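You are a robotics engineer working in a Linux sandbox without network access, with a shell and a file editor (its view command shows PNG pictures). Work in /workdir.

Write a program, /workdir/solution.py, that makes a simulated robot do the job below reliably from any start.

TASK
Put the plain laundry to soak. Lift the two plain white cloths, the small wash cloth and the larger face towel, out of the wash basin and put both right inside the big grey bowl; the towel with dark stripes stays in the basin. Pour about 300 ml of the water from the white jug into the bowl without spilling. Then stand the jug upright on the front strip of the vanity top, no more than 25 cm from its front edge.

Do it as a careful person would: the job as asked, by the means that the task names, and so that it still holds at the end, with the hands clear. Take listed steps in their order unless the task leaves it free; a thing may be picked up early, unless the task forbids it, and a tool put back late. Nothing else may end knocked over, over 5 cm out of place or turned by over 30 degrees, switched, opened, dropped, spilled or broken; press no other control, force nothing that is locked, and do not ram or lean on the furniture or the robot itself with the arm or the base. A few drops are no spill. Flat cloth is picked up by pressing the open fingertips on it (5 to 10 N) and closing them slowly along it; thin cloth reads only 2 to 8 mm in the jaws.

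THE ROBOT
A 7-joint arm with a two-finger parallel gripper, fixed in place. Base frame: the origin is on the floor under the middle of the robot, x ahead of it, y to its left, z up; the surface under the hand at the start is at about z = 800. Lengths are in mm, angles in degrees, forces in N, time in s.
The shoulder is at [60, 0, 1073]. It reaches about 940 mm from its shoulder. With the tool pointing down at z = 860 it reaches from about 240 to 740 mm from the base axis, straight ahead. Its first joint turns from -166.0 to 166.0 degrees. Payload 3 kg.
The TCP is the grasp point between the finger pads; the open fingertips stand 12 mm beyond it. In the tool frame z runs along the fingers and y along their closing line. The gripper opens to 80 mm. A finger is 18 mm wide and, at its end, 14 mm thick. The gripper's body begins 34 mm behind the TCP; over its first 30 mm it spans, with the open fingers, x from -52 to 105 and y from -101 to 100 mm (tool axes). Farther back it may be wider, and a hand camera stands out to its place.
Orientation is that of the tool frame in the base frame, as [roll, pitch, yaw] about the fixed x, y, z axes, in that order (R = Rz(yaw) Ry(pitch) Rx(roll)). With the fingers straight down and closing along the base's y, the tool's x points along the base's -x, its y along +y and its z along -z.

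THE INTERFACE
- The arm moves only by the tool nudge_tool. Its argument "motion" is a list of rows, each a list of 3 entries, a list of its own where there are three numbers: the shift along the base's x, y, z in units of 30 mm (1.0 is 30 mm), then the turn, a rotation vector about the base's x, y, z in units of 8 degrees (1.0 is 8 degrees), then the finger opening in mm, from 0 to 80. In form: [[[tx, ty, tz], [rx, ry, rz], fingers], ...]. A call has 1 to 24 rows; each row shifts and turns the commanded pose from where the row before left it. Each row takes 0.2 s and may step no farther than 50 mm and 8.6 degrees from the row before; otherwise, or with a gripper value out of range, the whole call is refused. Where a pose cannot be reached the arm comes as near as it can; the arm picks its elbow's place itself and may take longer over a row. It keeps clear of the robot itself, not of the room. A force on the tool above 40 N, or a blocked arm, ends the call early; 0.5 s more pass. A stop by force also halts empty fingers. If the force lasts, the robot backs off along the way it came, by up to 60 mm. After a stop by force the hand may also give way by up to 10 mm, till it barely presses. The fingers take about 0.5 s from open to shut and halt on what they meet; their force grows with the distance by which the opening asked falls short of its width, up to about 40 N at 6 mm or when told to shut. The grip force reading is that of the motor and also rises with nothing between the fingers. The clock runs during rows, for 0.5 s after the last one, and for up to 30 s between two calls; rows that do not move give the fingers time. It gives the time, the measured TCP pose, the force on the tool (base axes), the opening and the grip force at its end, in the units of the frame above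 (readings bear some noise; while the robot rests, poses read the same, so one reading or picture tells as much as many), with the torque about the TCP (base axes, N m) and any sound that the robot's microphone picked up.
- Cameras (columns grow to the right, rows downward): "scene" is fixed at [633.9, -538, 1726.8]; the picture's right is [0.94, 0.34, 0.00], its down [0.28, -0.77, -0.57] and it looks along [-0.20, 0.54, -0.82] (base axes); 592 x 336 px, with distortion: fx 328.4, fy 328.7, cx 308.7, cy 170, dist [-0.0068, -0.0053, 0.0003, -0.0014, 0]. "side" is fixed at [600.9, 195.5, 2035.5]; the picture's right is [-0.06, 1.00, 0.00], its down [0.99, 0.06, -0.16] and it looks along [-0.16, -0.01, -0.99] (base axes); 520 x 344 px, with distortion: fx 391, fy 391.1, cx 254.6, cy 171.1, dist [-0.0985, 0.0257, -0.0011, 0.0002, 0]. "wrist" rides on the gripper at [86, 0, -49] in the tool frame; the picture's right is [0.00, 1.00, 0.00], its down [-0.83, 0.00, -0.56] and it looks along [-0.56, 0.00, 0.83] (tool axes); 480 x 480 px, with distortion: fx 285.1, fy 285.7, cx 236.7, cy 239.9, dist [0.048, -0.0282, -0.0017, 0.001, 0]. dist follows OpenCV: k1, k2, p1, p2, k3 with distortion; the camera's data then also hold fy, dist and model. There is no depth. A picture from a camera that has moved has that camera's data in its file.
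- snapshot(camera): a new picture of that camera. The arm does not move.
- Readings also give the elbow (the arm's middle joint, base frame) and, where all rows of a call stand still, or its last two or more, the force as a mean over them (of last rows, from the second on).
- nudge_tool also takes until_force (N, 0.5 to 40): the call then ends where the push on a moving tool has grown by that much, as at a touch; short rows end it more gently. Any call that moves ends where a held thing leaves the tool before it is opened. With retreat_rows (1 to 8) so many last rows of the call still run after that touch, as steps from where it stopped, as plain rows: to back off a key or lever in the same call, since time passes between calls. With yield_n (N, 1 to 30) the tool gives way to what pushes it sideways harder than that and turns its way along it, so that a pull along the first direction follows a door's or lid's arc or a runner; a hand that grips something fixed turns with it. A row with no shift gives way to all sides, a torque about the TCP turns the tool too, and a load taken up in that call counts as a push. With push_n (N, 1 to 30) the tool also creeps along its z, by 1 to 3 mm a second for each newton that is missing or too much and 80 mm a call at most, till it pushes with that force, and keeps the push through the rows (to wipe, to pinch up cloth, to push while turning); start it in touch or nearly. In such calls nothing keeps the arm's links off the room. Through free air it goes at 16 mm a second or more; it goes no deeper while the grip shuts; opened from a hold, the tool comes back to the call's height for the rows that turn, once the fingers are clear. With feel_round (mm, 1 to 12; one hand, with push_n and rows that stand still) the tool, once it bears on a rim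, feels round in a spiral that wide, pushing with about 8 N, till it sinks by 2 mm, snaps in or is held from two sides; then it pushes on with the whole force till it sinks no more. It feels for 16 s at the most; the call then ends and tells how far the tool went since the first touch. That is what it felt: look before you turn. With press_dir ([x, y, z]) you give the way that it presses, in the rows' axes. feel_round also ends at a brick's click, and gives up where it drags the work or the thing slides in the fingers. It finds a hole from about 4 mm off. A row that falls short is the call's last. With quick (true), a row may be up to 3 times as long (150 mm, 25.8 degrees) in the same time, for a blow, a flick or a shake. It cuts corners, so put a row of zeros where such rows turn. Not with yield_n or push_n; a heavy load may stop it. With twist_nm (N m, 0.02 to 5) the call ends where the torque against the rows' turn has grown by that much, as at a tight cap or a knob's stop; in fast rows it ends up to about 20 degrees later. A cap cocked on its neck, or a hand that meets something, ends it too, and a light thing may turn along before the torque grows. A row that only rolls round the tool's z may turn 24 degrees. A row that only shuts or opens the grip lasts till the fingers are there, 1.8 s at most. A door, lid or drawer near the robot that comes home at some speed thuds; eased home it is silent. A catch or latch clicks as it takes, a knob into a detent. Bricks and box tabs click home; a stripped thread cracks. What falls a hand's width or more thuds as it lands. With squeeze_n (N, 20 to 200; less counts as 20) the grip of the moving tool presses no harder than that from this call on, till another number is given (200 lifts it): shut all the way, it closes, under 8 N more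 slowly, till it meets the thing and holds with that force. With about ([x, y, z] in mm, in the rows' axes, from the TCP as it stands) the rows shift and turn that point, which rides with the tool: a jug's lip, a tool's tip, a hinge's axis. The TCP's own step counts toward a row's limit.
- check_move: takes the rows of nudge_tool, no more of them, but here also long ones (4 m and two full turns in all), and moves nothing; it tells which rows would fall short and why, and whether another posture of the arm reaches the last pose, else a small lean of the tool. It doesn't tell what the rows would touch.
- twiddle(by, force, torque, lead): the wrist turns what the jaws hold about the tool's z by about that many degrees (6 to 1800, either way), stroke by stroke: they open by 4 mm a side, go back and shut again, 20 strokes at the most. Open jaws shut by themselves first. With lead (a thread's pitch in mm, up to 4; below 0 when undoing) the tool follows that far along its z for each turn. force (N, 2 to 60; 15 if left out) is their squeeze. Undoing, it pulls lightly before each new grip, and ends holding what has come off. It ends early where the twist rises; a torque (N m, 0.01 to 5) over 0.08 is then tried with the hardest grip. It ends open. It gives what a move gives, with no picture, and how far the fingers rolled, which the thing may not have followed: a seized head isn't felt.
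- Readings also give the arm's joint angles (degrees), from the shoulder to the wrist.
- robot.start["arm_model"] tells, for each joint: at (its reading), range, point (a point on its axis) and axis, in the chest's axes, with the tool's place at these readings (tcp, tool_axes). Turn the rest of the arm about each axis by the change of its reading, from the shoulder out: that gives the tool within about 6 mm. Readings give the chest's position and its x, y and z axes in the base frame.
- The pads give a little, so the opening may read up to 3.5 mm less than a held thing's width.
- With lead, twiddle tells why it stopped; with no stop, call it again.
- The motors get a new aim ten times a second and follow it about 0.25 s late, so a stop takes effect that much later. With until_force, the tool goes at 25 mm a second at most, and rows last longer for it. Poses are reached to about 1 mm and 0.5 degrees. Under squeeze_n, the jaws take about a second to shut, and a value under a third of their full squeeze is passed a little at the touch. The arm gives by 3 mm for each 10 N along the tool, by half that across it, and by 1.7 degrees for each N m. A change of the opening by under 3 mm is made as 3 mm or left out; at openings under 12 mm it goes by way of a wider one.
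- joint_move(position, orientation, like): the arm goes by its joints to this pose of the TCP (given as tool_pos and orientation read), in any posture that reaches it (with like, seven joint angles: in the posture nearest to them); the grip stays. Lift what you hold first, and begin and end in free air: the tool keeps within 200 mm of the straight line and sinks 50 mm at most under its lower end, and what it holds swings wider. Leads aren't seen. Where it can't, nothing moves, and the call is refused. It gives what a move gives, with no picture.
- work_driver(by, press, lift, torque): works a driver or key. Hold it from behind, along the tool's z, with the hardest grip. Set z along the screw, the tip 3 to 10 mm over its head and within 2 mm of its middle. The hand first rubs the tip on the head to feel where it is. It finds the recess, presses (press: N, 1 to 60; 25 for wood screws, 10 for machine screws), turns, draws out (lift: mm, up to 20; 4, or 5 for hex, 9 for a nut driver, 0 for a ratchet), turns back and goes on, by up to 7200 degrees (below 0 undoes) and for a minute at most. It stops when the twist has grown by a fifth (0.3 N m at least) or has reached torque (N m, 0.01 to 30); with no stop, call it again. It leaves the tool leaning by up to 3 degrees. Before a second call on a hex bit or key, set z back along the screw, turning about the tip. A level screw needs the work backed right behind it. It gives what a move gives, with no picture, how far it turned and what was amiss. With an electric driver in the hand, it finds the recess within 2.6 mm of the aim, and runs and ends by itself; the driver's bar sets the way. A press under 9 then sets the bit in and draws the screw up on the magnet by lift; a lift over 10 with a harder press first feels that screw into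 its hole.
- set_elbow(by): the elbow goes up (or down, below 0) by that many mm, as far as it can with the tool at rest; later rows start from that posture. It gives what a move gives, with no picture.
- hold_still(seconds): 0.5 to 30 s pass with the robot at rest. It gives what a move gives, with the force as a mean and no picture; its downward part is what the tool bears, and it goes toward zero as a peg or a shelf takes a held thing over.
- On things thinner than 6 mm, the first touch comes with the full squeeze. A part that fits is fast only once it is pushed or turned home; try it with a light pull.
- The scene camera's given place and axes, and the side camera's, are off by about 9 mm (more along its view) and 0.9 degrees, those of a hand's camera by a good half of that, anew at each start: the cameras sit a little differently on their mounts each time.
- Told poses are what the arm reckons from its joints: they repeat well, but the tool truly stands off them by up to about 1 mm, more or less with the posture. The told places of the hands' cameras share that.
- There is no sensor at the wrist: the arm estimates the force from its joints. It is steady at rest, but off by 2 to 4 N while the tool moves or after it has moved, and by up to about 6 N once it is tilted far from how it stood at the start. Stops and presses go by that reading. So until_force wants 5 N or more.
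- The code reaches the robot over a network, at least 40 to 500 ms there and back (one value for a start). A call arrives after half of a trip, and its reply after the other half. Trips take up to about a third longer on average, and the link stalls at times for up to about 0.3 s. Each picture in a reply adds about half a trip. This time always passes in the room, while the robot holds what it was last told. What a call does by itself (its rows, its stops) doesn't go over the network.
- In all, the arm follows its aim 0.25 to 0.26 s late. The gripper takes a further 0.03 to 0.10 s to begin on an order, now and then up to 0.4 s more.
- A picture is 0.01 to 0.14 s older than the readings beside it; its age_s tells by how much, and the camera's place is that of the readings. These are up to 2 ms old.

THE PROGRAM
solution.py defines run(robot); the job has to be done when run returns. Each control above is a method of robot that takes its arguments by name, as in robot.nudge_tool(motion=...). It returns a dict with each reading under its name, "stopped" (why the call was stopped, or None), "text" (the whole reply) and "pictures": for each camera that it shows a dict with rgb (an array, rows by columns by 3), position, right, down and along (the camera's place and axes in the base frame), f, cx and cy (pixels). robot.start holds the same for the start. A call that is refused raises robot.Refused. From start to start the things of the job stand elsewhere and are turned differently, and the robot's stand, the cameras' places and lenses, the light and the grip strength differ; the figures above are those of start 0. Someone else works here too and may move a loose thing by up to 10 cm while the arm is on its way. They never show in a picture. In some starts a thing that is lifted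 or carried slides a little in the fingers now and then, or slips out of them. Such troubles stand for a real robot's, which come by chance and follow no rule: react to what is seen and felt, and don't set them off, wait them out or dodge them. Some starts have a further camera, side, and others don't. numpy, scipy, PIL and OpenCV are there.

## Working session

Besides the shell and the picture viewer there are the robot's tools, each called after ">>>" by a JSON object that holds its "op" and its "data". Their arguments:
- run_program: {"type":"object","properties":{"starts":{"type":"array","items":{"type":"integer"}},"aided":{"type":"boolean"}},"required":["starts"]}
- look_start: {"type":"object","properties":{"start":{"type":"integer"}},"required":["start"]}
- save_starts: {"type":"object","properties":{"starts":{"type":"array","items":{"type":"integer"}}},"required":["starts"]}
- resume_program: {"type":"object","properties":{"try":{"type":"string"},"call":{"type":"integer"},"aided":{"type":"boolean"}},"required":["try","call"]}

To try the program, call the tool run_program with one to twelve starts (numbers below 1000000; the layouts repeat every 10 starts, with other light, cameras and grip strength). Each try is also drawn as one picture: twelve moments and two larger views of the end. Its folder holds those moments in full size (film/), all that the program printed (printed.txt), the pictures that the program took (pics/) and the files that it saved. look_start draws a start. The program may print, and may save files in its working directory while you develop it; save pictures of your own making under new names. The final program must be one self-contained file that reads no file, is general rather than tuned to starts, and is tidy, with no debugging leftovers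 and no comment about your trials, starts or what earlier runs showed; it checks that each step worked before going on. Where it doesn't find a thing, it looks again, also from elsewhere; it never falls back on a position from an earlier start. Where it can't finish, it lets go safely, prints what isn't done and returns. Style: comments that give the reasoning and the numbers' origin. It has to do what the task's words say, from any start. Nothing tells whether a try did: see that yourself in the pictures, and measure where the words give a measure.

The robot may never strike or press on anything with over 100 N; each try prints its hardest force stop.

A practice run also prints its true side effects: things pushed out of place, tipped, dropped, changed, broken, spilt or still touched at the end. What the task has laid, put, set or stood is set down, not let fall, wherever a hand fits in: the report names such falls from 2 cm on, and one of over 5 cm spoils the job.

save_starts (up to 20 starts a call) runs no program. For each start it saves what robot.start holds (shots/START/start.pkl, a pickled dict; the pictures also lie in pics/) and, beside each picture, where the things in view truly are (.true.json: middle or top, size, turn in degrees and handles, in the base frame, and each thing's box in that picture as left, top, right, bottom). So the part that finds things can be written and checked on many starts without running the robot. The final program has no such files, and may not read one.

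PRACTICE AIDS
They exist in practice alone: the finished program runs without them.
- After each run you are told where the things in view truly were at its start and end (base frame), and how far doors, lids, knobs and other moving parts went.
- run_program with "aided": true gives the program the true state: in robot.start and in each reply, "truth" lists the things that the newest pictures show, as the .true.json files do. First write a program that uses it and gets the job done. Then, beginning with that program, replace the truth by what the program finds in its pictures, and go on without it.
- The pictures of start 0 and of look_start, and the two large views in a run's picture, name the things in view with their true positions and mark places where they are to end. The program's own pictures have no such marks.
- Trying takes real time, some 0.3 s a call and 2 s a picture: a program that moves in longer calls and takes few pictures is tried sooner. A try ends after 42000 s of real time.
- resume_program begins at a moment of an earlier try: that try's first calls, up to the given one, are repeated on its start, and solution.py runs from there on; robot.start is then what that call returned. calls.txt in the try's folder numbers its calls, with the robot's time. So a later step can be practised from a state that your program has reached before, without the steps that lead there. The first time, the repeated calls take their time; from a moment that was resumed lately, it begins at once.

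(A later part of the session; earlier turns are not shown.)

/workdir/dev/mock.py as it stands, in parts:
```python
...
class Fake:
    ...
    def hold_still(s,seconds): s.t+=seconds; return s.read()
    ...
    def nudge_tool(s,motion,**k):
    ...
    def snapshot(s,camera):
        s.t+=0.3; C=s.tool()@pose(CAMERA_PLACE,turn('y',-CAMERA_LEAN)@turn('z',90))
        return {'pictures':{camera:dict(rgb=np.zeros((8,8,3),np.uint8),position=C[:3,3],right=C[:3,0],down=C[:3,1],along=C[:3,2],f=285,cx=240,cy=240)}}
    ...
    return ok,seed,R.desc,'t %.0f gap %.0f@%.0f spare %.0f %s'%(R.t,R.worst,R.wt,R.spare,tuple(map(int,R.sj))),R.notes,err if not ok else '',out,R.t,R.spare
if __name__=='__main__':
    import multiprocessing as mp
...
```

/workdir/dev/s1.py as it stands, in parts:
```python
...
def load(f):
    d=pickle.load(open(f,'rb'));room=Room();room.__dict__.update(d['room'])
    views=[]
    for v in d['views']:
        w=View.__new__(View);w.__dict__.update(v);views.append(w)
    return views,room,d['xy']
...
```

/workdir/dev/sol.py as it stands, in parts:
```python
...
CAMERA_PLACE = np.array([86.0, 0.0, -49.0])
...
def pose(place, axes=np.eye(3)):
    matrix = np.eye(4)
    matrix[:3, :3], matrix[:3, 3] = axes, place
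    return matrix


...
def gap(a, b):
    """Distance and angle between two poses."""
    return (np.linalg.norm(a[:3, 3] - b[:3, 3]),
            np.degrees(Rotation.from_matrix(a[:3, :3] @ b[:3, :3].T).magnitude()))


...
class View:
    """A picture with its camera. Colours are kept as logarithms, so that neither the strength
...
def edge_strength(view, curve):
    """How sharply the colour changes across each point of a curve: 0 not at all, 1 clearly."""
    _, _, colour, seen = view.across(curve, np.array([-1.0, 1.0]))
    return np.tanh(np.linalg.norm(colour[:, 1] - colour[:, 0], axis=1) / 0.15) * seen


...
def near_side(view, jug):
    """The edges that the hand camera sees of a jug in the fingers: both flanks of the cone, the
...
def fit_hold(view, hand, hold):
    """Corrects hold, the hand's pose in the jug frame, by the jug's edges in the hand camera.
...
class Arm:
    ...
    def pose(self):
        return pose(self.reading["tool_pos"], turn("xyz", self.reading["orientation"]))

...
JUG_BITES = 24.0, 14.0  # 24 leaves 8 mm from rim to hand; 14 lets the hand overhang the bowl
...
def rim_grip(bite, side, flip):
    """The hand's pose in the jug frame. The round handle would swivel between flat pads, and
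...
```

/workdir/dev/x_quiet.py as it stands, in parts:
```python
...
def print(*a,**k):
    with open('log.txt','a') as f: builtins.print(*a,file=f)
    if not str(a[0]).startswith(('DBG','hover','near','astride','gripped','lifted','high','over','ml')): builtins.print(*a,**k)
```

View /workdir/runs/018_start105/film.png

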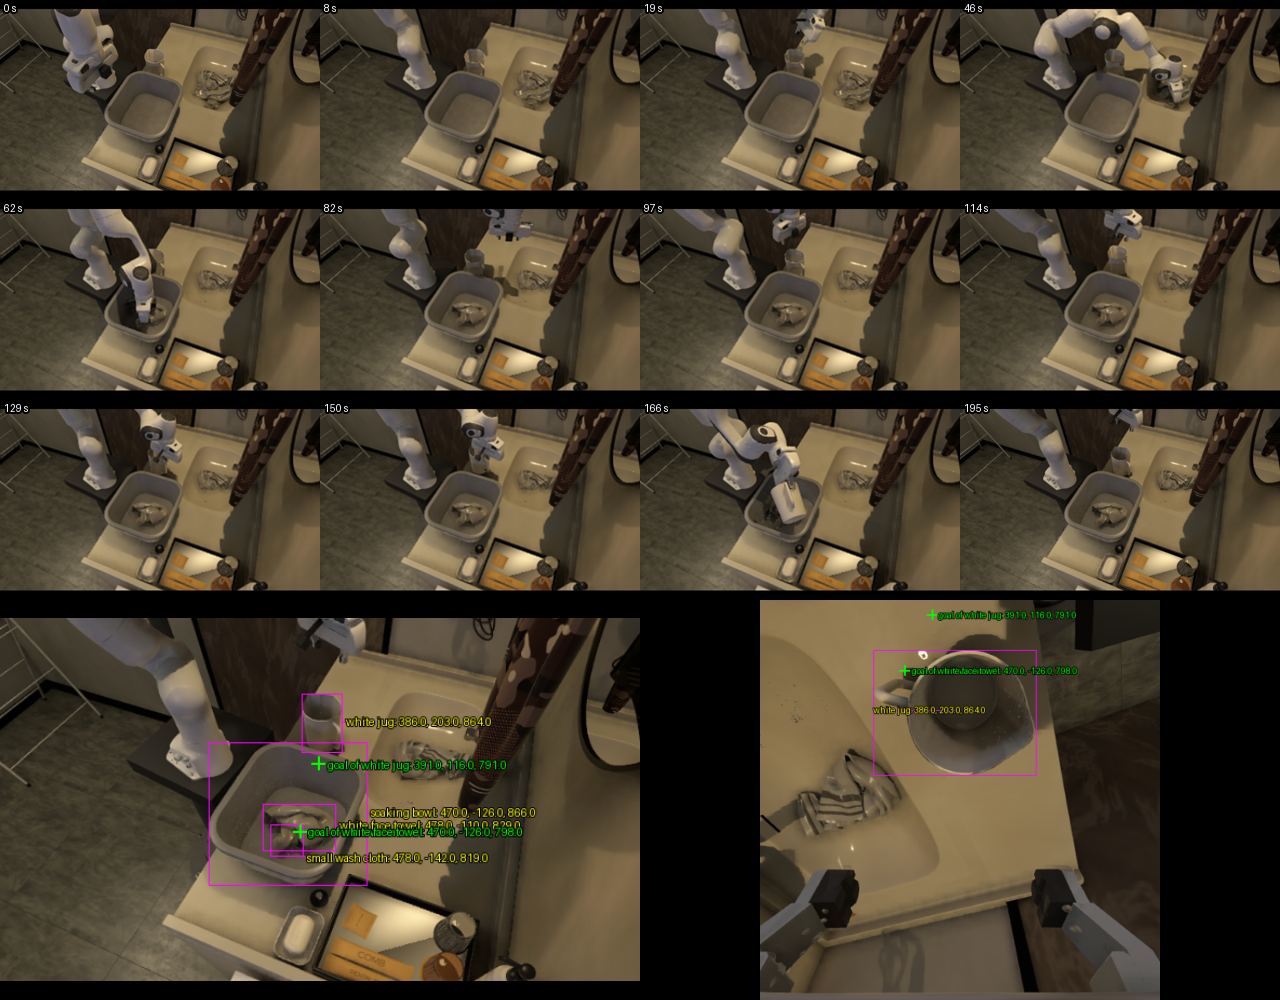

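View /workdir/runs/018_start103/film.png

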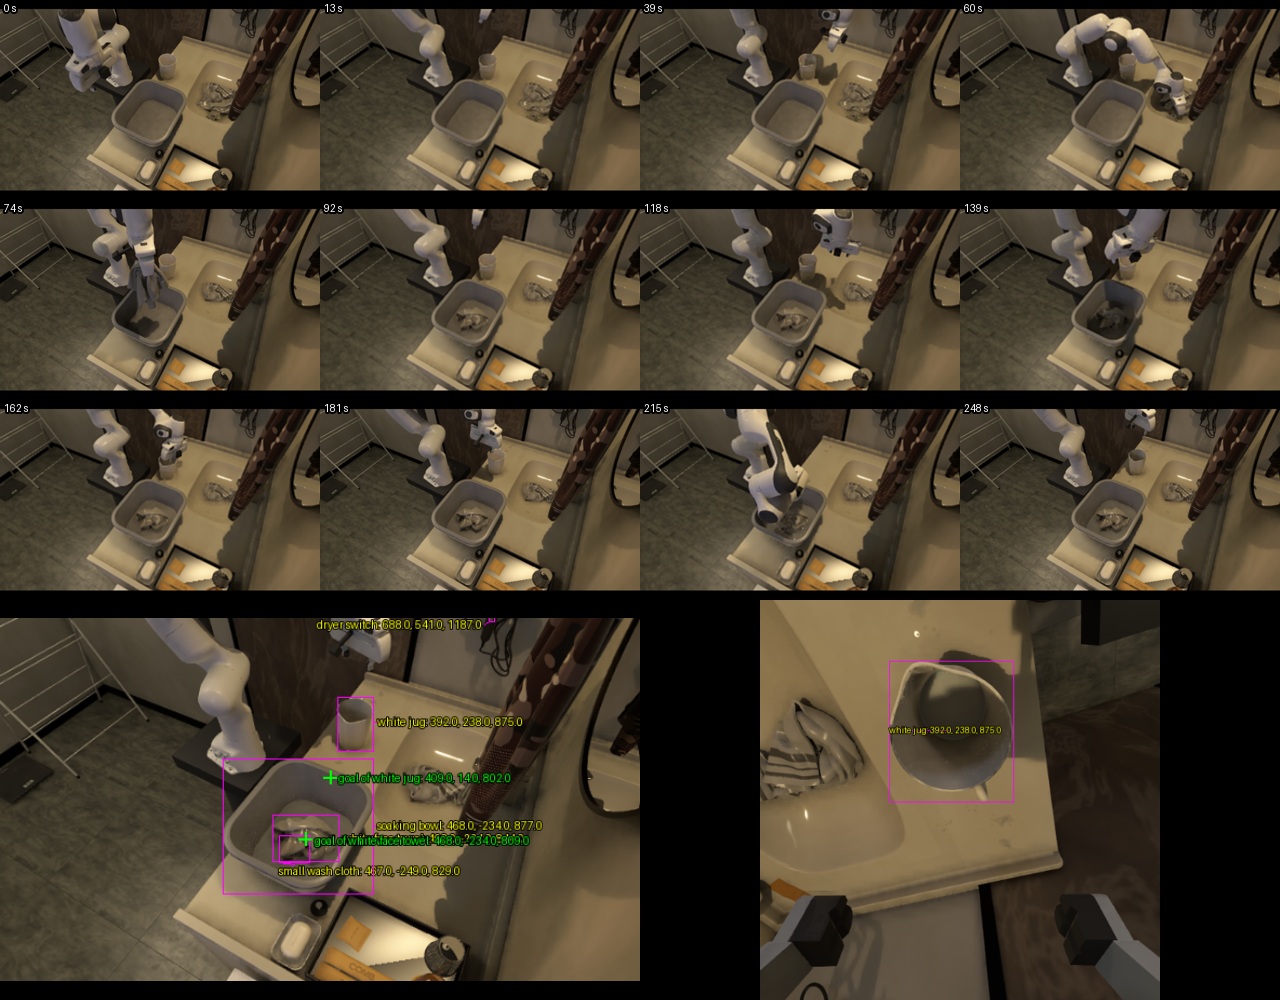

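```bash
cd /workdir && ls runs/018_start105/pics | grep png | tail -30 | tr '\n' ' '; echo; ls runs/018_start103/pics | grep png | tail -22 | tr '\n' ' '; echo; cat dev/mp2.py; ls runs/018_start105/film; cat dev/x_trace.py; cat dev/x_jug.py
```

```text
066_wrist.png 068_wrist.png 071_wrist.png 073_wrist.png 075_wrist.png 077_wrist.png 080_wrist.png 082_wrist.png 083_scene.png 085_wrist.png 089_wrist.png 092_wrist.png 098_wrist.png 101_wrist.png 102_scene.png 104_wrist.png 107_wrist.png 111_wrist.png 117_wrist.png 119_wrist.png 120_scene.png 122_wrist.png 125_wrist.png 129_wrist.png 132_wrist.png 133_scene.png 140_wrist.png 143_wrist.png 150_wrist.png 152_wrist.png 
079_wrist.png 081_wrist.png 083_wrist.png 086_wrist.png 088_wrist.png 091_wrist.png 092_scene.png 094_wrist.png 098_wrist.png 101_wrist.png 107_wrist.png 109_wrist.png 111_scene.png 113_wrist.png 117_wrist.png 120_wrist.png 123_wrist.png 124_scene.png 131_wrist.png 134_wrist.png 140_wrist.png 143_wrist.png 
import sys,glob,cv2,numpy as np
# montage of pictures resized to a common height
h=int(sys.argv[1]);W=int(sys.argv[2]);fs=sys.argv[3:]
ims=[]
for f in fs:
    i=cv2.imread(f);s=h/i.shape[0];i=cv2.resize(i,None,fx=s,fy=s,interpolation=cv2.INTER_CUBIC if s>1 else cv2.INTER_AREA)
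    i=(255*(i/255.)**0.75).astype(np.uint8)
    cv2.putText(i,f.split('/')[-1][:-4],(4,16),0,0.55,(0,255,255),1);ims.append(i)
rows=[[]]
for i in ims:
    if sum(j.shape[1] for j in rows[-1])+i.shape[1]>W: rows.append([])
    rows[-1].append(i)
rows=[np.hstack(r) for r in rows];w=max(r.shape[1] for r in rows)
cv2.imwrite('/workdir/view/m.png',np.vstack([np.pad(r,((0,0),(0,w-r.shape[1]),(0,0))) for r in rows]))
00_0s.png
01_8s.png
02_19s.png
03_46s.png
04_62s.png
05_82s.png
06_97s.png
07_114s.png
08_129s.png
09_150s.png
10_166s.png
11_195s.png
_run=run
def run(robot):
    import traceback
    try: _run(robot)
    except Exception as e:
        print('DBG',traceback.format_exc()); print('FAILED',repr(e))
AT_TILT=[a*0.2 for a in AT_TILT]
_t=tilt_over_bowl;_m=measure_jug;_p=[0]
def tilt_over_bowl(*a):
    r=_t(*a);_p[0]+=r[1];return r
def measure_jug(*a,**k): return _m(*a,**k)-300*_p[0]
def move_laundry(arm): pass
import os
_S=int(os.getcwd().split('start')[-1]);_k=[0];_tk=take_jug
def take_jug(arm,hold):
    _k[0]+=1;R=arm.room.vanity[:3,:3]
    if _k[0]==1 and _S==60: arm.room.jug=pose(R@[-40,85,0])@arm.room.jug
    if _k[0]==1 and _S==64: arm.room.bowl=pose(R@[-30,-90,0])@arm.room.bowl
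    h=_tk(arm,hold)
    if _k[0]==1 and _S==62:
        arm.grip(20);arm.move([raised(arm.pose,40)]);arm.grip(0)
    return h
if _S==69:
    def stand_jug(*a): raise GiveUp('test')
```

```bash
cd /workdir && P=runs/018_start105/pics; Q=runs/018_start103/pics; python dev/mp2.py 400 1600 $P/089_wrist.png $P/092_wrist.png $P/107_wrist.png $P/111_wrist.png $P/125_wrist.png $P/129_wrist.png $P/132_wrist.png $P/140_wrist.png $Q/098_wrist.png $Q/101_wrist.png $Q/120_wrist.png $Q/123_wrist.png
python - <<'E'
import json,glob
for s,ns in ((105,(85,89,92,98,104,107,111,117,122,125,129,132)),(103,(94,98,101,107,113,117,120,123))):
    for n in ns:
        d=json.load(open(f'/workdir/runs/018_start{s}/pics/{n:03d}_wrist.json'));print(s,n,[round(x) for x in d['position']])
E
```

```text
105 85 [400, 87, 1093]
105 89 [399, 87, 963]
105 92 [399, 87, 983]
105 98 [242, 211, 1106]
105 104 [396, 120, 1092]
105 107 [395, 119, 962]
105 111 [395, 119, 983]
105 117 [241, 237, 1105]
105 122 [407, 118, 1094]
105 125 [407, 117, 963]
105 129 [408, 118, 983]
105 132 [551, -271, 1140]
103 94 [302, 232, 1103]
103 98 [301, 231, 974]
103 101 [301, 228, 992]
103 107 [261, 189, 1117]
103 113 [316, 293, 1102]
103 117 [316, 292, 972]
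103 120 [316, 293, 993]
103 123 [379, -92, 1150]
```

View /workdir/view/m.png

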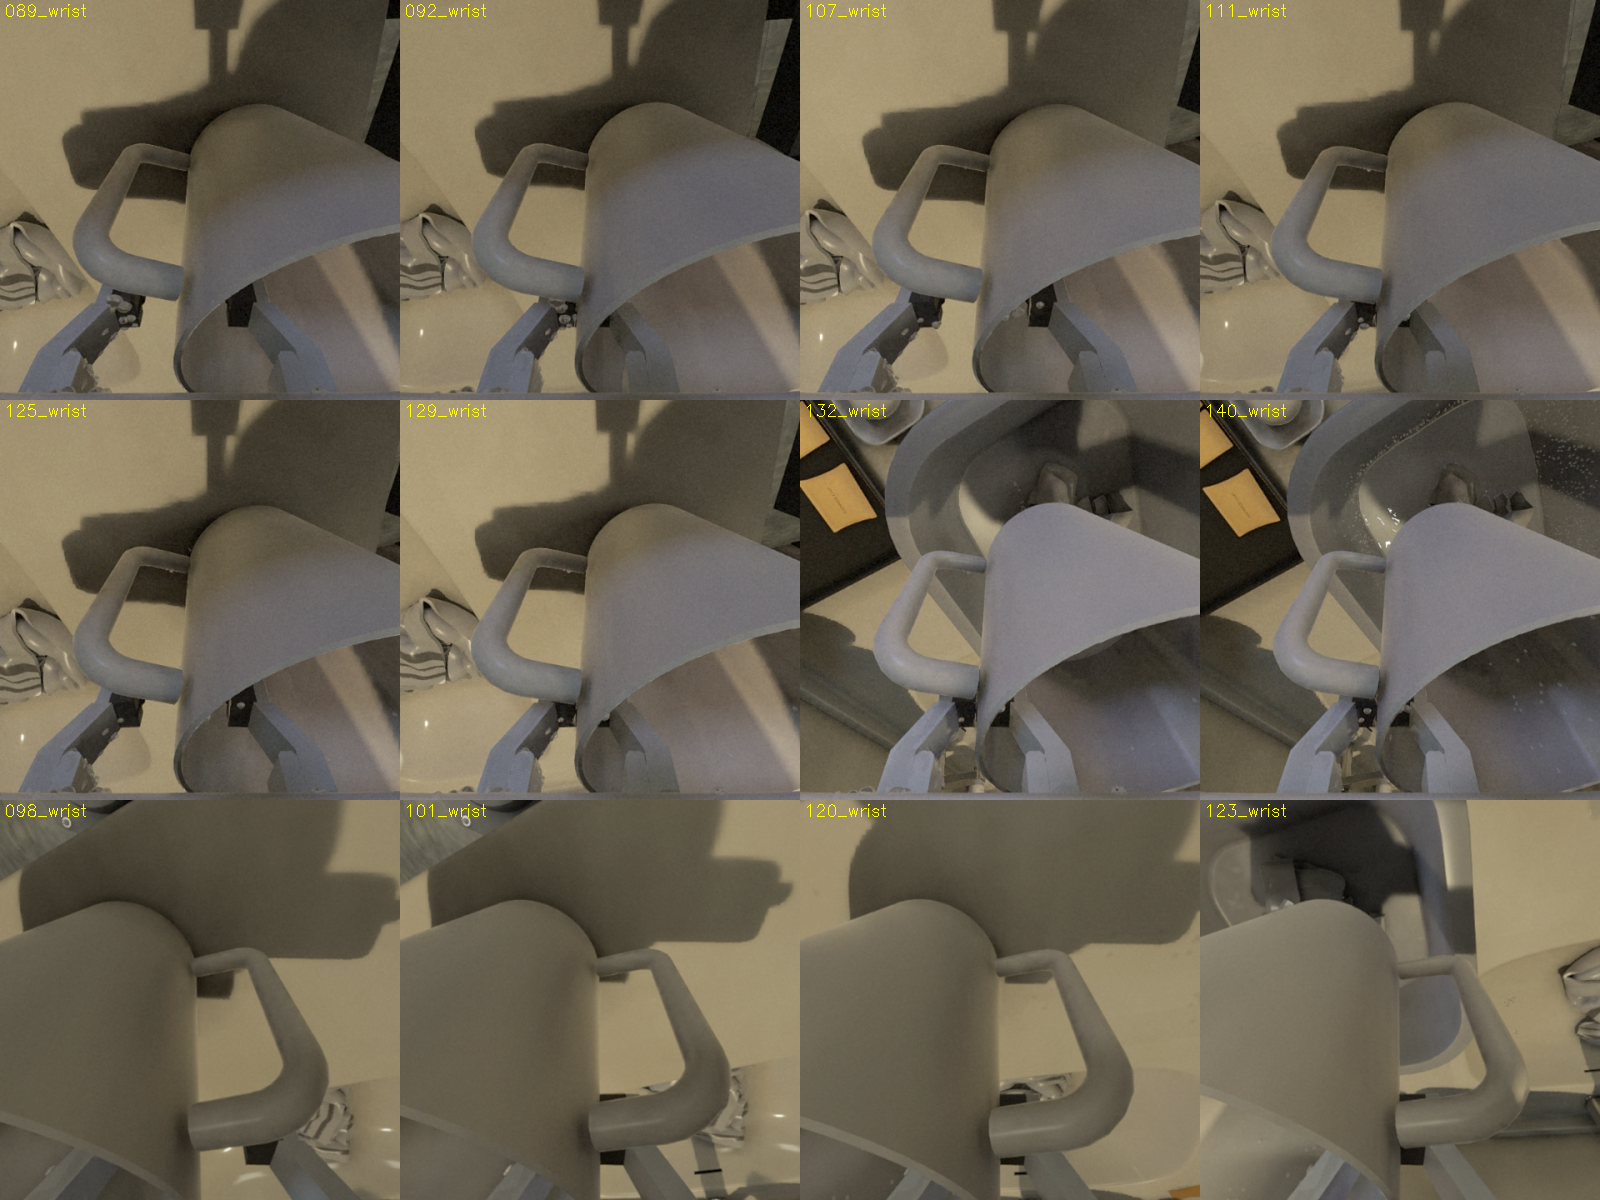

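```bash
cd /workdir && cp solution.py dev/final_018.py && cat > solution.py <<'E'
def run(robot):
    print('START', robot.start['text'][:700])
    r = robot.nudge_tool(motion=[[[0, 0, 22.6 / 30], [0, 0, 0], 0.0]] * 7)
    print('LIFT', r['text'][:900])
    robot.snapshot(camera='wrist'); robot.snapshot(camera='scene')
    r = robot.hold_still(seconds=0.5)
    print('REST', r['text'][:700])
    robot.snapshot(camera='wrist')
E
```

```text
(no output)
```

>>> {"op": "resume_program", "data": {"try": "018_start105", "call": 78}}

```text
start 105: the program ran to its end; ended at 112 s after 5 calls; force stops 0; side effects: none; picture: runs/019_start105/film.png
truly, at the start (base frame, mm): small wash cloth middle [755.0, 221.0, 707.0], its own corners [[737.0, 113.0, 750.0], [802.0, 174.0, 714.0], [731.0, 328.0, 686.0], [765.0, 336.0, 685.0]], 26% lying open; soaking bowl middle [470.0, -126.0, 866.0], turned -83.0 degrees; white face towel middle [739.0, 268.0, 713.0], its own corners [[838.0, 331.0, 748.0], [740.0, 337.0, 697.0], [605.0, 231.0, 710.0], [613.0, 293.0, 703.0]], 21% lying open; white jug middle [364.0, 167.0, 864.0], turned -27.0 degrees; front strip of the vanity top top [391.0, 116.0, 791.0], turned -83.0 degrees; rubber basin plug middle [623.0, -263.0, 807.0], turned -83.0 degrees; bar of soap middle [628.0, -363.0, 816.0], turned -83.0 degrees
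truly, at the end (base frame, mm): small wash cloth middle [478.0, -142.0, 820.0], its own corners [[442.0, -187.0, 798.0], [494.0, -149.0, 825.0], [444.0, -87.0, 798.0], [481.0, -95.0, 798.0]], 15% lying open; soaking bowl middle [470.0, -126.0, 866.0], turned -83.0 degrees; white face towel middle [478.0, -110.0, 830.0], its own corners [[507.0, -133.0, 802.0], [454.0, -55.0, 800.0], [374.0, -106.0, 798.0], [422.0, -158.0, 801.0]], 16% lying open; white jug middle [377.0, 166.0, 864.0], turned -27.0 degrees; front strip of the vanity top top [391.0, 116.0, 791.0], turned -83.0 degrees
truly, parts that move: tap lever turns from 0 (shut) to 25 (open) degrees: -0 at the start, -0 to -0 on the way, -0 at the end
START taken
LIFT time: 111.0
tool_pos: [401.6, 173.0, 1004.2]
orientation: [177.1, -0.3, -94.1]
wrist_force: [0.6, 0.2, 0.3]
ft_torque: [0.03, -0.02, 0.02]
width: 0.0
grasp_force: 24.8
joint angles: [44.7, -23.5, -18.3, 151.9, -7.4, 53.3, -53.4]
elbow: [39.9, -56.1, 1393.8]
joints allow a turn about the tool's z of: [220.0, -200.0]
chest position: [-0.1, 0.1, 1072.9]
chest axes: [[1.0, 0.0, 0.0], [0.0, 1.0, 0.0], [0.0, 0.0, 1.0]]
stopped in row 4: the held thing left the tool; the commanded pose is now the measured one
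REST time: 112.2
tool_pos: [401.6, 173.0, 1003.9]
orientation: [177.0, -0.4, -94.1]
wrist_force: [-0.1, 0.0, -0.4]
mean force: [-0.26, 0.06, -0.45]
ft_torque: [0.03, -0.03, 0.07]
width: 0.0
grasp_force: 24.5
joint angles: [44.7, -23.3, -18.3, 151.8, -7.4, 53.4, -53.4]
elbow: [39.9, -56.1, 1393.8]
chest position: [-0.2, -0.0, 1072.9]
chest axes: [[1.0, 0.0, 0.0], [0.0, 1.0, 0.0], [0.0, 0.0, 1.0]]
```

>>> {"op": "resume_program", "data": {"try": "018_start103", "call": 79}}

```text
start 103: the program ran to its end; ended at 173 s after 5 calls; force stops 0; side effects: spilled 26 ml or g; jug is still touched; something was spilt; picture: runs/020_start103/film.png
truly, at the start (base frame, mm): small wash cloth middle [781.0, 86.0, 718.0], its own corners [[754.0, -20.0, 761.0], [825.0, 35.0, 725.0], [767.0, 195.0, 697.0], [802.0, 200.0, 696.0]], 26% lying open; soaking bowl middle [468.0, -234.0, 877.0], turned -88.0 degrees; white face towel middle [769.0, 134.0, 725.0], its own corners [[874.0, 188.0, 759.0], [776.0, 203.0, 709.0], [633.0, 109.0, 722.0], [646.0, 171.0, 714.0]], 21% lying open; white jug middle [361.0, 166.0, 875.0], turned 91.0 degrees; front strip of the vanity top top [409.0, 14.0, 802.0], turned -88.0 degrees
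truly, at the end (base frame, mm): small wash cloth middle [467.0, -249.0, 830.0], its own corners [[442.0, -295.0, 809.0], [476.0, -255.0, 837.0], [443.0, -222.0, 827.0], [453.0, -218.0, 808.0]], 15% lying open; soaking bowl middle [468.0, -234.0, 877.0], turned -88.0 degrees; white face towel middle [468.0, -224.0, 844.0], its own corners [[472.0, -213.0, 816.0], [459.0, -166.0, 809.0], [371.0, -262.0, 809.0], [416.0, -267.0, 810.0]], 15% lying open; white jug middle [362.0, 164.0, 1027.0], turned 86.0 degrees; front strip of the vanity top top [409.0, 14.0, 802.0], turned -88.0 degrees
truly, parts that move: dryer switch slides from 0 (shut) to 12 (open) mm: -0 at the start, -0 to -0 on the way, -0 at the end; tap lever turns from 0 (shut) to 25 (open) degrees: -0 at the start, -0 to -0 on the way, -0 at the end; tap swivel turns from -45 (shut) to 45 (open) degrees: 31 at the start, 31 to 31 on the way, 31 at the end; hand wash pump slides from 0 (shut) to 11 (open) mm: -0 at the start, -0 to -0 on the way, -0 at the end
START taken
LIFT time: 169.3
tool_pos: [380.8, 195.6, 1101.4]
orientation: [-177.3, -0.1, 158.9]
wrist_force: [0.3, 0.5, -4.3]
ft_torque: [0.1, 0.02, 0.03]
width: 4.2
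grasp_force: 45.3
joint angles: [-1.9, -35.6, 29.6, 143.3, 15.6, 71.2, 38.3]
elbow: [-64.0, 45.0, 1372.1]
joints allow a turn about the tool's z of: [30.0, -320.0]
chest position: [-0.1, -0.1, 1073.0]
chest axes: [[1.0, 0.0, -0.0001], [0.0, 1.0, 0.0], [0.0001, 0.0, 1.0]]
REST time: 172.2
tool_pos: [380.3, 195.7, 1101.5]
orientation: [-177.3, 0.0, 158.9]
wrist_force: [0.5, 0.1, -4.4]
mean force: [0.49, 0.09, -4.36]
ft_torque: [0.11, 0.07, 0.04]
width: 4.2
grasp_force: 45.1
joint angles: [-1.9, -35.7, 29.6, 143.4, 15.7, 71.2, 38.3]
elbow: [-64.0, 45.0, 1372.1]
chest position: [-0.1, -0.1, 1073.0]
chest axes: [[1.0, 0.0, -0.0001], [0.0, 1.0, 0.0], [0.0001, 0.0, 1.0]]
```

```bash
cd /workdir && cp solution.py dev/probe_lift.py && cp dev/final_018.py solution.py && md5sum solution.py
```

```text
f651f6eb037949271c5404767845ea4c  solution.py
```

```bash
cd /workdir && md5sum solution.py && ls runs/020_start103/pics runs/020_start103/film runs/019_start105/pics runs/019_start105/film; tail -8 runs/020_start103/calls.txt; python dev/mp2.py 400 1600 $(ls runs/020_start103/pics/*.png | tail -4) $(ls runs/019_start105/pics/*.png | tail -3)
```

```text
f651f6eb037949271c5404767845ea4c  solution.py
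runs/019_start105/film:
00_0s.png
01_10s.png
02_19s.png
03_40s.png
04_52s.png
05_60s.png
06_72s.png
07_79s.png
08_91s.png
09_103s.png
10_110s.png
11_112s.png

runs/019_start105/pics:
095_wrist.json
095_wrist.png
097_wrist.json
097_wrist.png
098_scene.json
098_scene.png
100_wrist.json
100_wrist.png

runs/020_start103/film:
00_0s.png
01_17s.png
02_39s.png
03_53s.png
04_68s.png
05_80s.png
06_99s.png
07_111s.png
08_124s.png
09_139s.png
10_169s.png
11_173s.png

runs/020_start103/pics:
102_wrist.json
102_wrist.png
105_wrist.json
105_wrist.png
106_scene.json
106_scene.png
108_wrist.json
108_wrist.png
77 163.7 s nudge_tool
78 166.1 s nudge_tool
79 166.6 s snapshot
80 169.3 s nudge_tool
81 169.8 s snapshot
82 170.5 s snapshot
83 172.2 s hold_still
84 172.8 s snapshot
```

View /workdir/view/m.png

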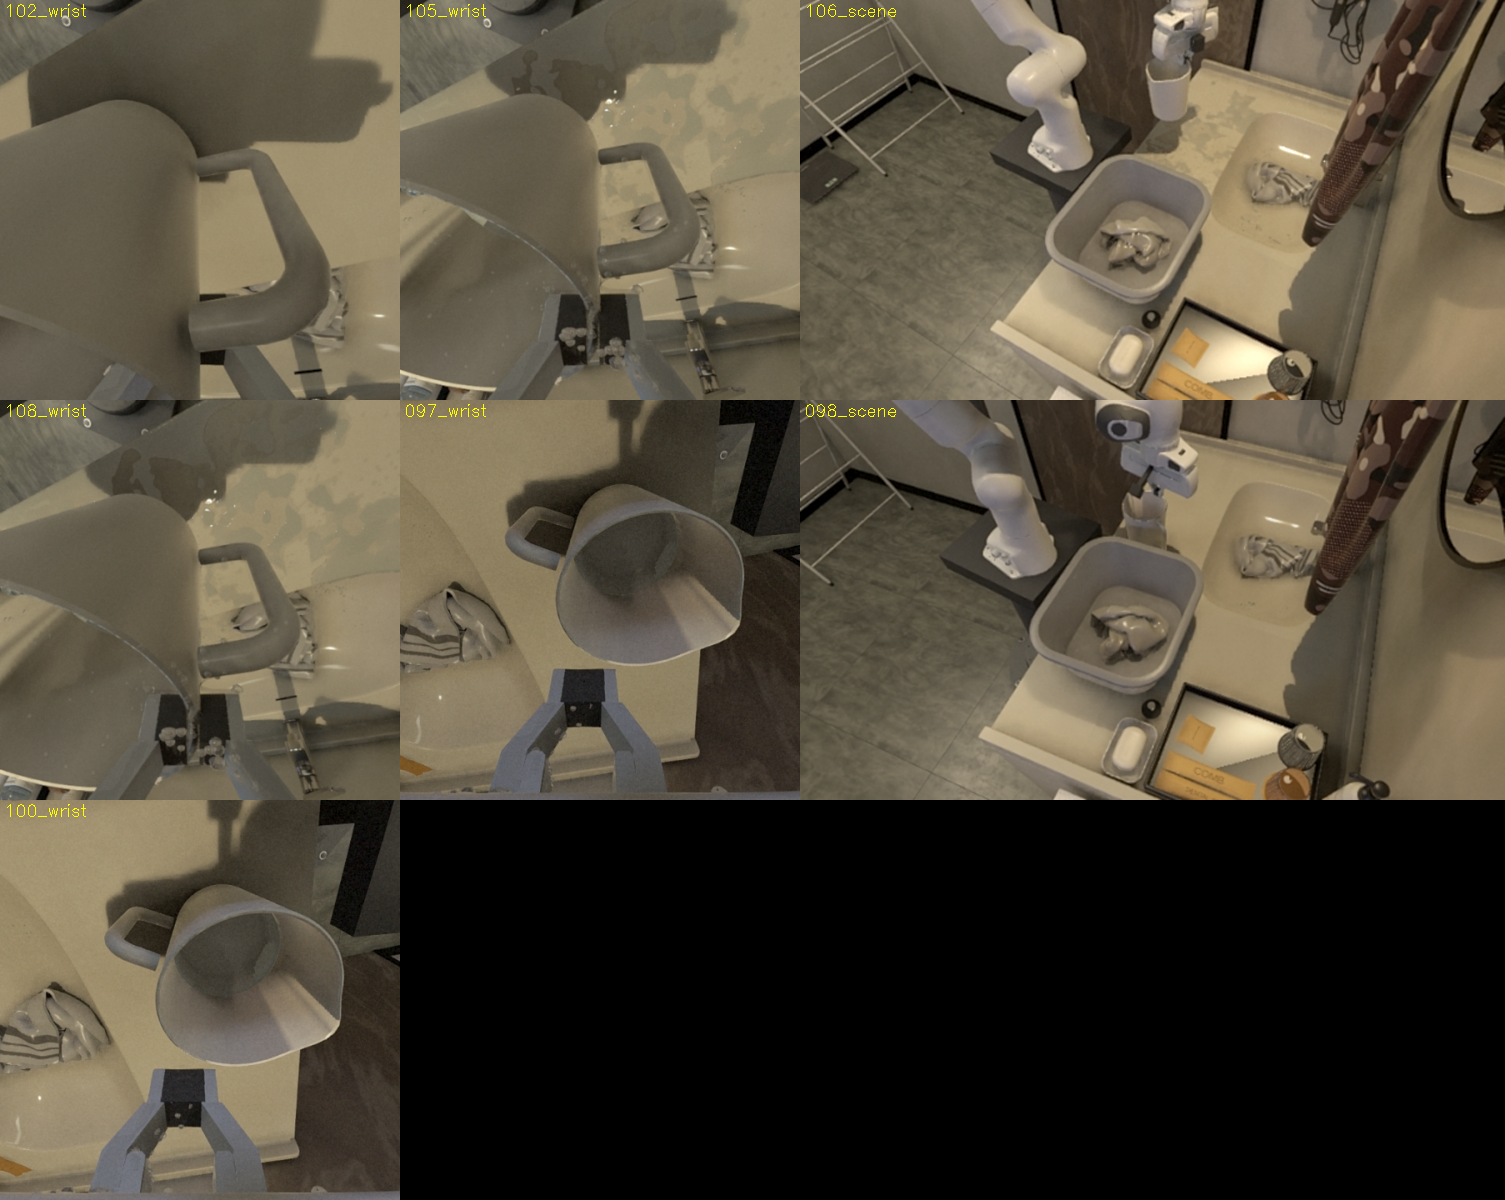

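View /workdir/runs/020_start103/film.png

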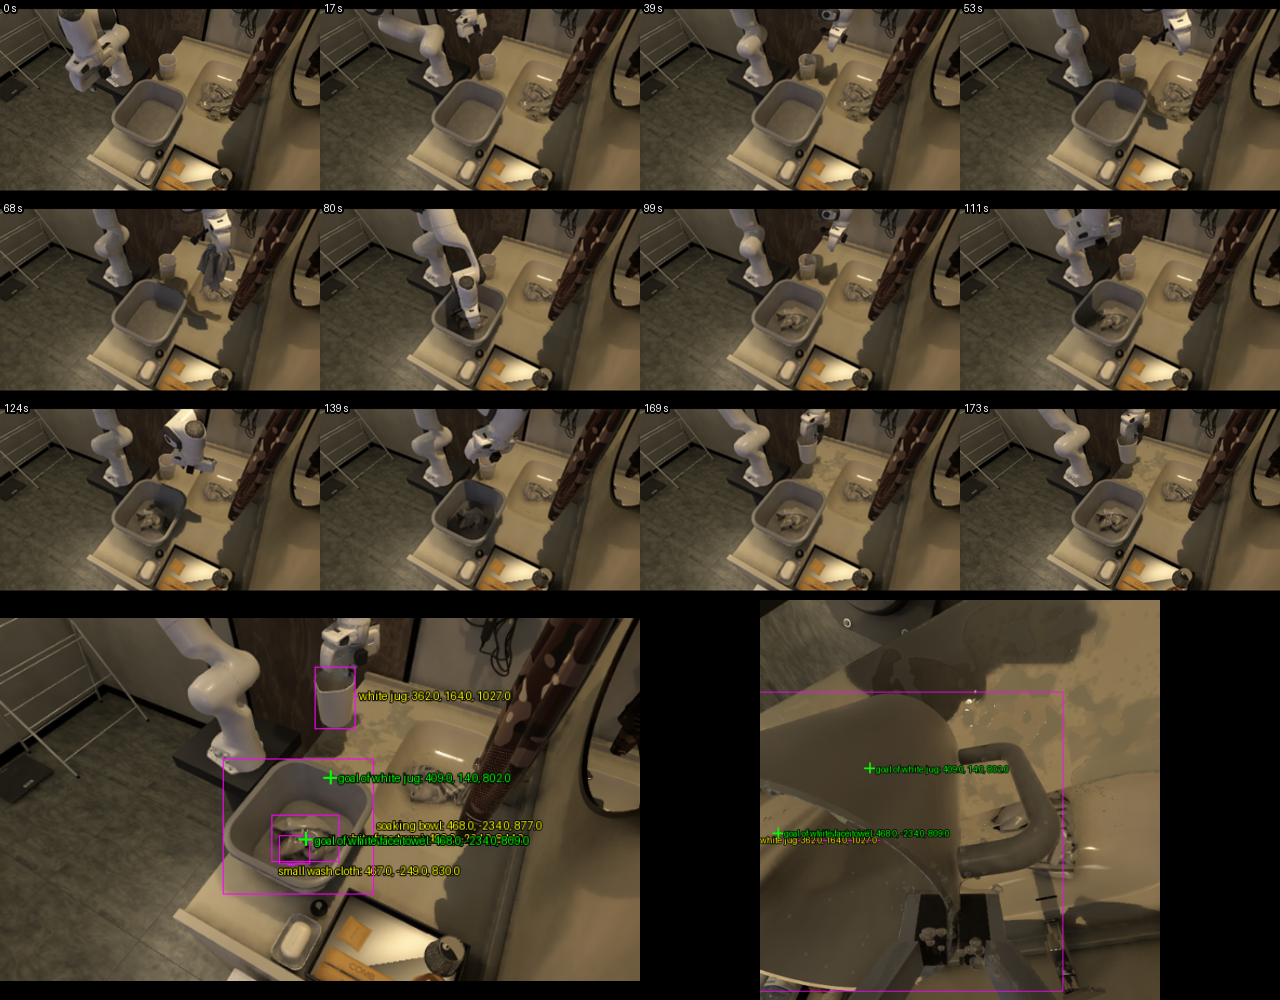

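```bash
cd /workdir && cat > solution.py <<'E'
def run(robot):
    r = robot.nudge_tool(motion=[[[0, 0, 7 / 30], [0, 0, 0], 0.0]] * 22)
    print('LIFT', {k: r[k] for k in ('time', 'tool_pos', 'wrist_force', 'ft_torque', 'width', 'grasp_force', 'stopped')}, r['text'].splitlines()[-1])
    robot.snapshot(camera='wrist'); robot.snapshot(camera='scene')
    r = robot.hold_still(seconds=0.5)
    print('REST', {k: r[k] for k in ('time', 'tool_pos', 'wrist_force', 'ft_torque', 'width', 'grasp_force', 'stopped')})
E
cat > dev/h1.py <<'E'
import sys,json,numpy as np,cv2
sys.path.insert(0,'/workdir/dev')
from final_018 import *
def load(f):
    d=json.load(open(f+'.json'));d['rgb']=cv2.imread(f+'.png')[...,::-1];return d
CAM=pose(CAMERA_PLACE,np.array([[0,1,0],[-np.cos(np.radians(34.2)),0,-np.sin(np.radians(34.2))],[-np.sin(np.radians(34.2)),0,np.cos(np.radians(34.2))]]).T)
for f in ['runs/020_start103/pics/102_wrist','runs/020_start103/pics/105_wrist','runs/020_start103/pics/108_wrist']:
    v=View(load('/workdir/'+f));hand=v.pose@np.linalg.inv(CAM)
    for b,s,fl in product(JUG_BITES[:1],(1,-1),(1,-1)):
        g=rim_grip(b,s,fl);h,share=fit_hold(v,hand,g);print(f[-9:],b,s,fl,round(share,2),np.round(gap(h,g),1))
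E
python dev/h1.py
```

```text
102_wrist 24.0 1 1 0.61 [5.3 4.6]
102_wrist 24.0 1 -1 0.64 [1.1 1.6]
102_wrist 24.0 -1 1 0.63 [11.4  3.2]
102_wrist 24.0 -1 -1 0.62 [2.9 3.8]
105_wrist 24.0 1 1 0.56 [7.4 6.7]
105_wrist 24.0 1 -1 0.62 [1.5 4. ]
105_wrist 24.0 -1 1 0.54 [9.9 7.2]
105_wrist 24.0 -1 -1 0.6 [4.8 3.1]
108_wrist 24.0 1 1 0.65 [8.  5.3]
108_wrist 24.0 1 -1 0.56 [8.1 9.1]
108_wrist 24.0 -1 1 0.59 [12.6  7.7]
108_wrist 24.0 -1 -1 0.67 [5.9 3.3]
```

>>> {"op": "resume_program", "data": {"try": "018_start103", "call": 79}}

```text
start 103: the program ran to its end; ended at 176 s after 4 calls; force stops 0; side effects: spilled 30 ml or g; jug is still touched; something was spilt; picture: runs/021_start103/film.png
truly, at the start (base frame, mm): small wash cloth middle [781.0, 86.0, 718.0], its own corners [[754.0, -20.0, 761.0], [825.0, 35.0, 725.0], [767.0, 195.0, 697.0], [802.0, 200.0, 696.0]], 26% lying open; soaking bowl middle [468.0, -234.0, 877.0], turned -88.0 degrees; white face towel middle [769.0, 134.0, 725.0], its own corners [[874.0, 188.0, 759.0], [776.0, 203.0, 709.0], [633.0, 109.0, 722.0], [646.0, 171.0, 714.0]], 21% lying open; white jug middle [361.0, 166.0, 875.0], turned 91.0 degrees; front strip of the vanity top top [409.0, 14.0, 802.0], turned -88.0 degrees
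truly, at the end (base frame, mm): small wash cloth middle [467.0, -249.0, 830.0], its own corners [[442.0, -295.0, 809.0], [476.0, -255.0, 837.0], [443.0, -222.0, 827.0], [453.0, -218.0, 808.0]], 15% lying open; soaking bowl middle [468.0, -234.0, 877.0], turned -88.0 degrees; white face towel middle [468.0, -224.0, 844.0], its own corners [[472.0, -213.0, 816.0], [459.0, -166.0, 809.0], [371.0, -262.0, 809.0], [416.0, -267.0, 810.0]], 15% lying open; white jug middle [361.0, 164.0, 1025.0], turned 90.0 degrees; front strip of the vanity top top [409.0, 14.0, 802.0], turned -88.0 degrees
LIFT {'time': 172.3, 'tool_pos': [380.0, 196.0, 1097.0], 'wrist_force': [-1.7, -1.1, -3.7], 'ft_torque': [0.2, -0.32, -0.02], 'width': 4.6, 'grasp_force': 45.3, 'stopped': None} chest axes: [[1.0, 0.0, 0.0], [0.0, 1.0, 0.0], [0.0, 0.0, 1.0]]
REST {'time': 175.4, 'tool_pos': [380.2, 196.1, 1097.4], 'wrist_force': [-1.7, -1.0, -4.0], 'ft_torque': [0.2, -0.3, -0.07], 'width': 4.6, 'grasp_force': 45.1, 'stopped': None}
```

>>> {"op": "resume_program", "data": {"try": "018_start105", "call": 78}}

```text
start 105: the program ran to its end; ended at 116 s after 4 calls; force stops 0; side effects: jug is still touched; picture: runs/022_start105/film.png
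truly, at the start (base frame, mm): small wash cloth middle [755.0, 221.0, 707.0], its own corners [[737.0, 113.0, 750.0], [802.0, 174.0, 714.0], [731.0, 328.0, 686.0], [765.0, 336.0, 685.0]], 26% lying open; soaking bowl middle [470.0, -126.0, 866.0], turned -83.0 degrees; white face towel middle [739.0, 268.0, 713.0], its own corners [[838.0, 331.0, 748.0], [740.0, 337.0, 697.0], [605.0, 231.0, 710.0], [613.0, 293.0, 703.0]], 21% lying open; white jug middle [364.0, 167.0, 864.0], turned -27.0 degrees; front strip of the vanity top top [391.0, 116.0, 791.0], turned -83.0 degrees; rubber basin plug middle [623.0, -263.0, 807.0], turned -83.0 degrees; bar of soap middle [628.0, -363.0, 816.0], turned -83.0 degrees
truly, at the end (base frame, mm): small wash cloth middle [478.0, -142.0, 820.0], its own corners [[442.0, -187.0, 798.0], [494.0, -149.0, 825.0], [444.0, -87.0, 798.0], [481.0, -95.0, 798.0]], 15% lying open; soaking bowl middle [470.0, -126.0, 866.0], turned -83.0 degrees; white face towel middle [478.0, -110.0, 830.0], its own corners [[507.0, -133.0, 802.0], [454.0, -55.0, 800.0], [374.0, -106.0, 798.0], [422.0, -158.0, 801.0]], 16% lying open; white jug middle [370.0, 166.0, 1005.0], turned -26.0 degrees; front strip of the vanity top top [391.0, 116.0, 791.0], turned -83.0 degrees
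LIFT {'time': 114.8, 'tool_pos': [401.2, 172.9, 1088.1], 'wrist_force': [-0.7, 0.4, -5.7], 'ft_torque': [-0.04, -0.34, 0.01], 'width': 4.8, 'grasp_force': 33.3, 'stopped': None} chest axes: [[1.0, 0.0, -0.0001], [0.0, 1.0, 0.0], [0.0001, 0.0, 1.0]]
REST {'time': 116.0, 'tool_pos': [401.2, 173.0, 1087.8], 'wrist_force': [-0.7, 0.5, -5.7], 'ft_torque': [-0.06, -0.31, -0.01], 'width': 4.8, 'grasp_force': 33.0, 'stopped': None}
```

```bash
cd /workdir && cp solution.py dev/probe_slow.py && cp dev/final_018.py solution.py && md5sum solution.py
```

```text
f651f6eb037949271c5404767845ea4c  solution.py
```

```bash
cd /workdir && cat > dev/h2.py <<'E'
import sys,json,glob,time,pickle,numpy as np,cv2
sys.path.insert(0,'/workdir/dev')
from final_018 import *
def load(f):
    d=json.load(open(f+'.json'));d['rgb']=cv2.imread(f+'.png')[...,::-1];return d
c,s_=np.cos(np.radians(34.2)),np.sin(np.radians(34.2))
CAM=pose(CAMERA_PLACE,np.array([[0,1,0],[-c,0,-s_],[-s_,0,c]]).T)
def strengths(v,hand,h): return [edge_strength(v,cv).mean() for cv in near_side(v,hand@np.linalg.inv(h))]
if __name__=='__main__':
    # pictures with the jug between the fingers: hand leans by the cone's angle
    sets=[]
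    for r in sorted(glob.glob('/workdir/runs/018_*')+glob.glob('/workdir/runs/011_*')+glob.glob('/workdir/runs/02[012]_*')):
        fs=[]
        for f in sorted(glob.glob(r+'/pics/*_wrist.json')):
            f=f[:-5];v=View(load(f));hand=v.pose@np.linalg.inv(CAM)
            lean=np.degrees(np.arccos(-hand[2,2]))
            if 0.7<lean<6.3 or (lean<6.3 and int(f.split('/')[-1][:3])>5): fs.append((f.split('/')[-1][:3],int(hand[2,3]),round(lean,1)))
        print(r[-12:],fs)
E
python dev/h2.py
```

```text
/011_start20 [('028', 1073, np.float64(6.1)), ('078', 1073, np.float64(6.1)), ('082', 1073, np.float64(6.1)), ('103', 1056, np.float64(3.2)), ('107', 926, np.float64(3.3)), ('110', 945, np.float64(2.8)), ('114', 1106, np.float64(4.5)), ('123', 1104, np.float64(4.1)), ('126', 1104, np.float64(4.7))]
/011_start21 [('025', 1075, np.float64(6.2)), ('029', 1075, np.float64(6.1)), ('081', 1059, np.float64(3.0)), ('084', 929, np.float64(3.5)), ('088', 948, np.float64(3.1)), ('091', 1106, np.float64(4.5)), ('101', 1106, np.float64(4.3)), ('103', 1105, np.float64(5.0))]
/011_start23 [('026', 1071, np.float64(5.9)), ('030', 1071, np.float64(6.3)), ('058', 1070, np.float64(6.2)), ('080', 1071, np.float64(6.1)), ('084', 1071, np.float64(6.0)), ('107', 1054, np.float64(3.2)), ('110', 924, np.float64(3.2)), ('113', 945, np.float64(2.7)), ('116', 1101, np.float64(4.4)), ('125', 1110, np.float64(4.0)), ('128', 1109, np.float64(4.8))]
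/011_start25 [('029', 1059, np.float64(6.1)), ('056', 1059, np.float64(6.3)), ('078', 1059, np.float64(6.2)), ('085', 1060, np.float64(6.2)), ('108', 1043, np.float64(3.2)), ('112', 913, np.float64(3.4)), ('115', 933, np.float64(2.8)), ('118', 1090, np.float64(4.5)), ('127', 1093, np.float64(3.9)), ('129', 1092, np.float64(5.5))]
018_start100 [('030', 1070, np.float64(6.0)), ('058', 1071, np.float64(5.9)), ('091', 1054, np.float64(3.3)), ('095', 924, np.float64(3.2)), ('098', 943, np.float64(2.7)), ('102', 1103, np.float64(4.4)), ('111', 1107, np.float64(5.3)), ('113', 1107, np.float64(5.7))]
018_start101 [('029', 1066, np.float64(6.1)), ('058', 1067, np.float64(6.2)), ('090', 1050, np.float64(3.5)), ('094', 921, np.float64(3.5)), ('097', 939, np.float64(2.9)), ('100', 1098, np.float64(4.4)), ('109', 1097, np.float64(4.2)), ('111', 1097, np.float64(4.5))]
018_start102 [('023', 1068, np.float64(6.2)), ('027', 1067, np.float64(5.8)), ('051', 1068, np.float64(6.1)), ('056', 1068, np.float64(5.7)), ('080', 1067, np.float64(6.0)), ('085', 1068, np.float64(5.6)), ('117', 1051, np.float64(3.6)), ('120', 921, np.float64(3.4)), ('124', 941, np.float64(2.8)), ('126', 1099, np.float64(4.0)), ('134', 1097, np.float64(3.6)), ('136', 1097, np.float64(4.1))]
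018_start103 [('023', 1069, np.float64(6.0)), ('053', 1071, np.float64(5.8)), ('059', 1070, np.float64(6.2)), ('094', 1054, np.float64(3.5)), ('098', 924, np.float64(3.3)), ('101', 943, np.float64(2.8)), ('113', 1053, np.float64(3.2)), ('117', 923, np.float64(3.1)), ('120', 943, np.float64(3.0)), ('123', 1101, np.float64(3.7)), ('131', 1104, np.float64(4.0)), ('134', 1104, np.float64(3.8))]
018_start104 [('023', 1078, np.float64(6.1)), ('027', 1078, np.float64(6.1)), ('078', 1078, np.float64(6.3)), ('083', 1078, np.float64(6.0)), ('116', 1061, np.float64(3.4)), ('120', 932, np.float64(3.4)), ('123', 951, np.float64(2.6)), ('125', 1109, np.float64(4.6)), ('133', 1109, np.float64(3.9)), ('135', 1109, np.float64(3.7))]
018_start105 [('023', 1059, np.float64(5.8)), ('027', 1060, np.float64(6.2)), ('050', 1059, np.float64(6.3)), ('054', 1059, np.float64(6.2)), ('085', 1044, np.float64(3.4)), ('089', 913, np.float64(3.3)), ('092', 934, np.float64(3.1)), ('104', 1042, np.float64(3.5)), ('107', 914, np.float64(3.4)), ('111', 933, np.float64(2.8)), ('122', 1044, np.float64(3.4)), ('125', 913, np.float64(3.3)), ('129', 934, np.float64(3.1)), ('132', 1090, np.float64(4.4)), ('140', 1092, np.float64(4.3)), ('143', 1093, np.float64(4.9))]
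018_start106 [('027', 1069, np.float64(6.0)), ('055', 1071, np.float64(6.0)), ('086', 1055, np.float64(3.5)), ('090', 923, np.float64(3.4)), ('093', 943, np.float64(2.5)), ('097', 1101, np.float64(4.6)), ('106', 1101, np.float64(3.6)), ('108', 1101, np.float64(4.0))]
018_start107 [('026', 1074, np.float64(6.2)), ('032', 1057, np.float64(3.3)), ('035', 927, np.float64(3.4)), ('039', 947, np.float64(2.9)), ('040', 947, np.float64(2.9)), ('042', 945, np.float64(3.9)), ('075', 1074, np.float64(6.2)), ('113', 1057, np.float64(3.4)), ('117', 927, np.float64(3.3)), ('120', 946, np.float64(2.6)), ('124', 1106, np.float64(4.0)), ('132', 1106, np.float64(4.0)), ('135', 1106, np.float64(4.3))]
018_start108 [('043', 1078, np.float64(6.3)), ('048', 1077, np.float64(6.0)), ('106', 1061, np.float64(3.6)), ('109', 930, np.float64(3.1)), ('113', 951, np.float64(3.0)), ('117', 1106, np.float64(4.3)), ('126', 1107, np.float64(4.3)), ('128', 1107, np.float64(5.0))]
018_start109 [('028', 1065, np.float64(6.3)), ('056', 1065, np.float64(6.3)), ('088', 1049, np.float64(3.4)), ('092', 919, np.float64(3.5)), ('095', 939, np.float64(3.1)), ('098', 1096, np.float64(3.9)), ('107', 1096, np.float64(3.8)), ('109', 1096, np.float64(4.7))]
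020_start103 [('102', 943, np.float64(2.7)), ('105', 1101, np.float64(2.8)), ('108', 1101, np.float64(2.8))]
021_start103 [('103', 943, np.float64(2.7)), ('105', 1097, np.float64(2.8))]
022_start105 [('096', 934, np.float64(3.1)), ('098', 1088, np.float64(3.1))]
```

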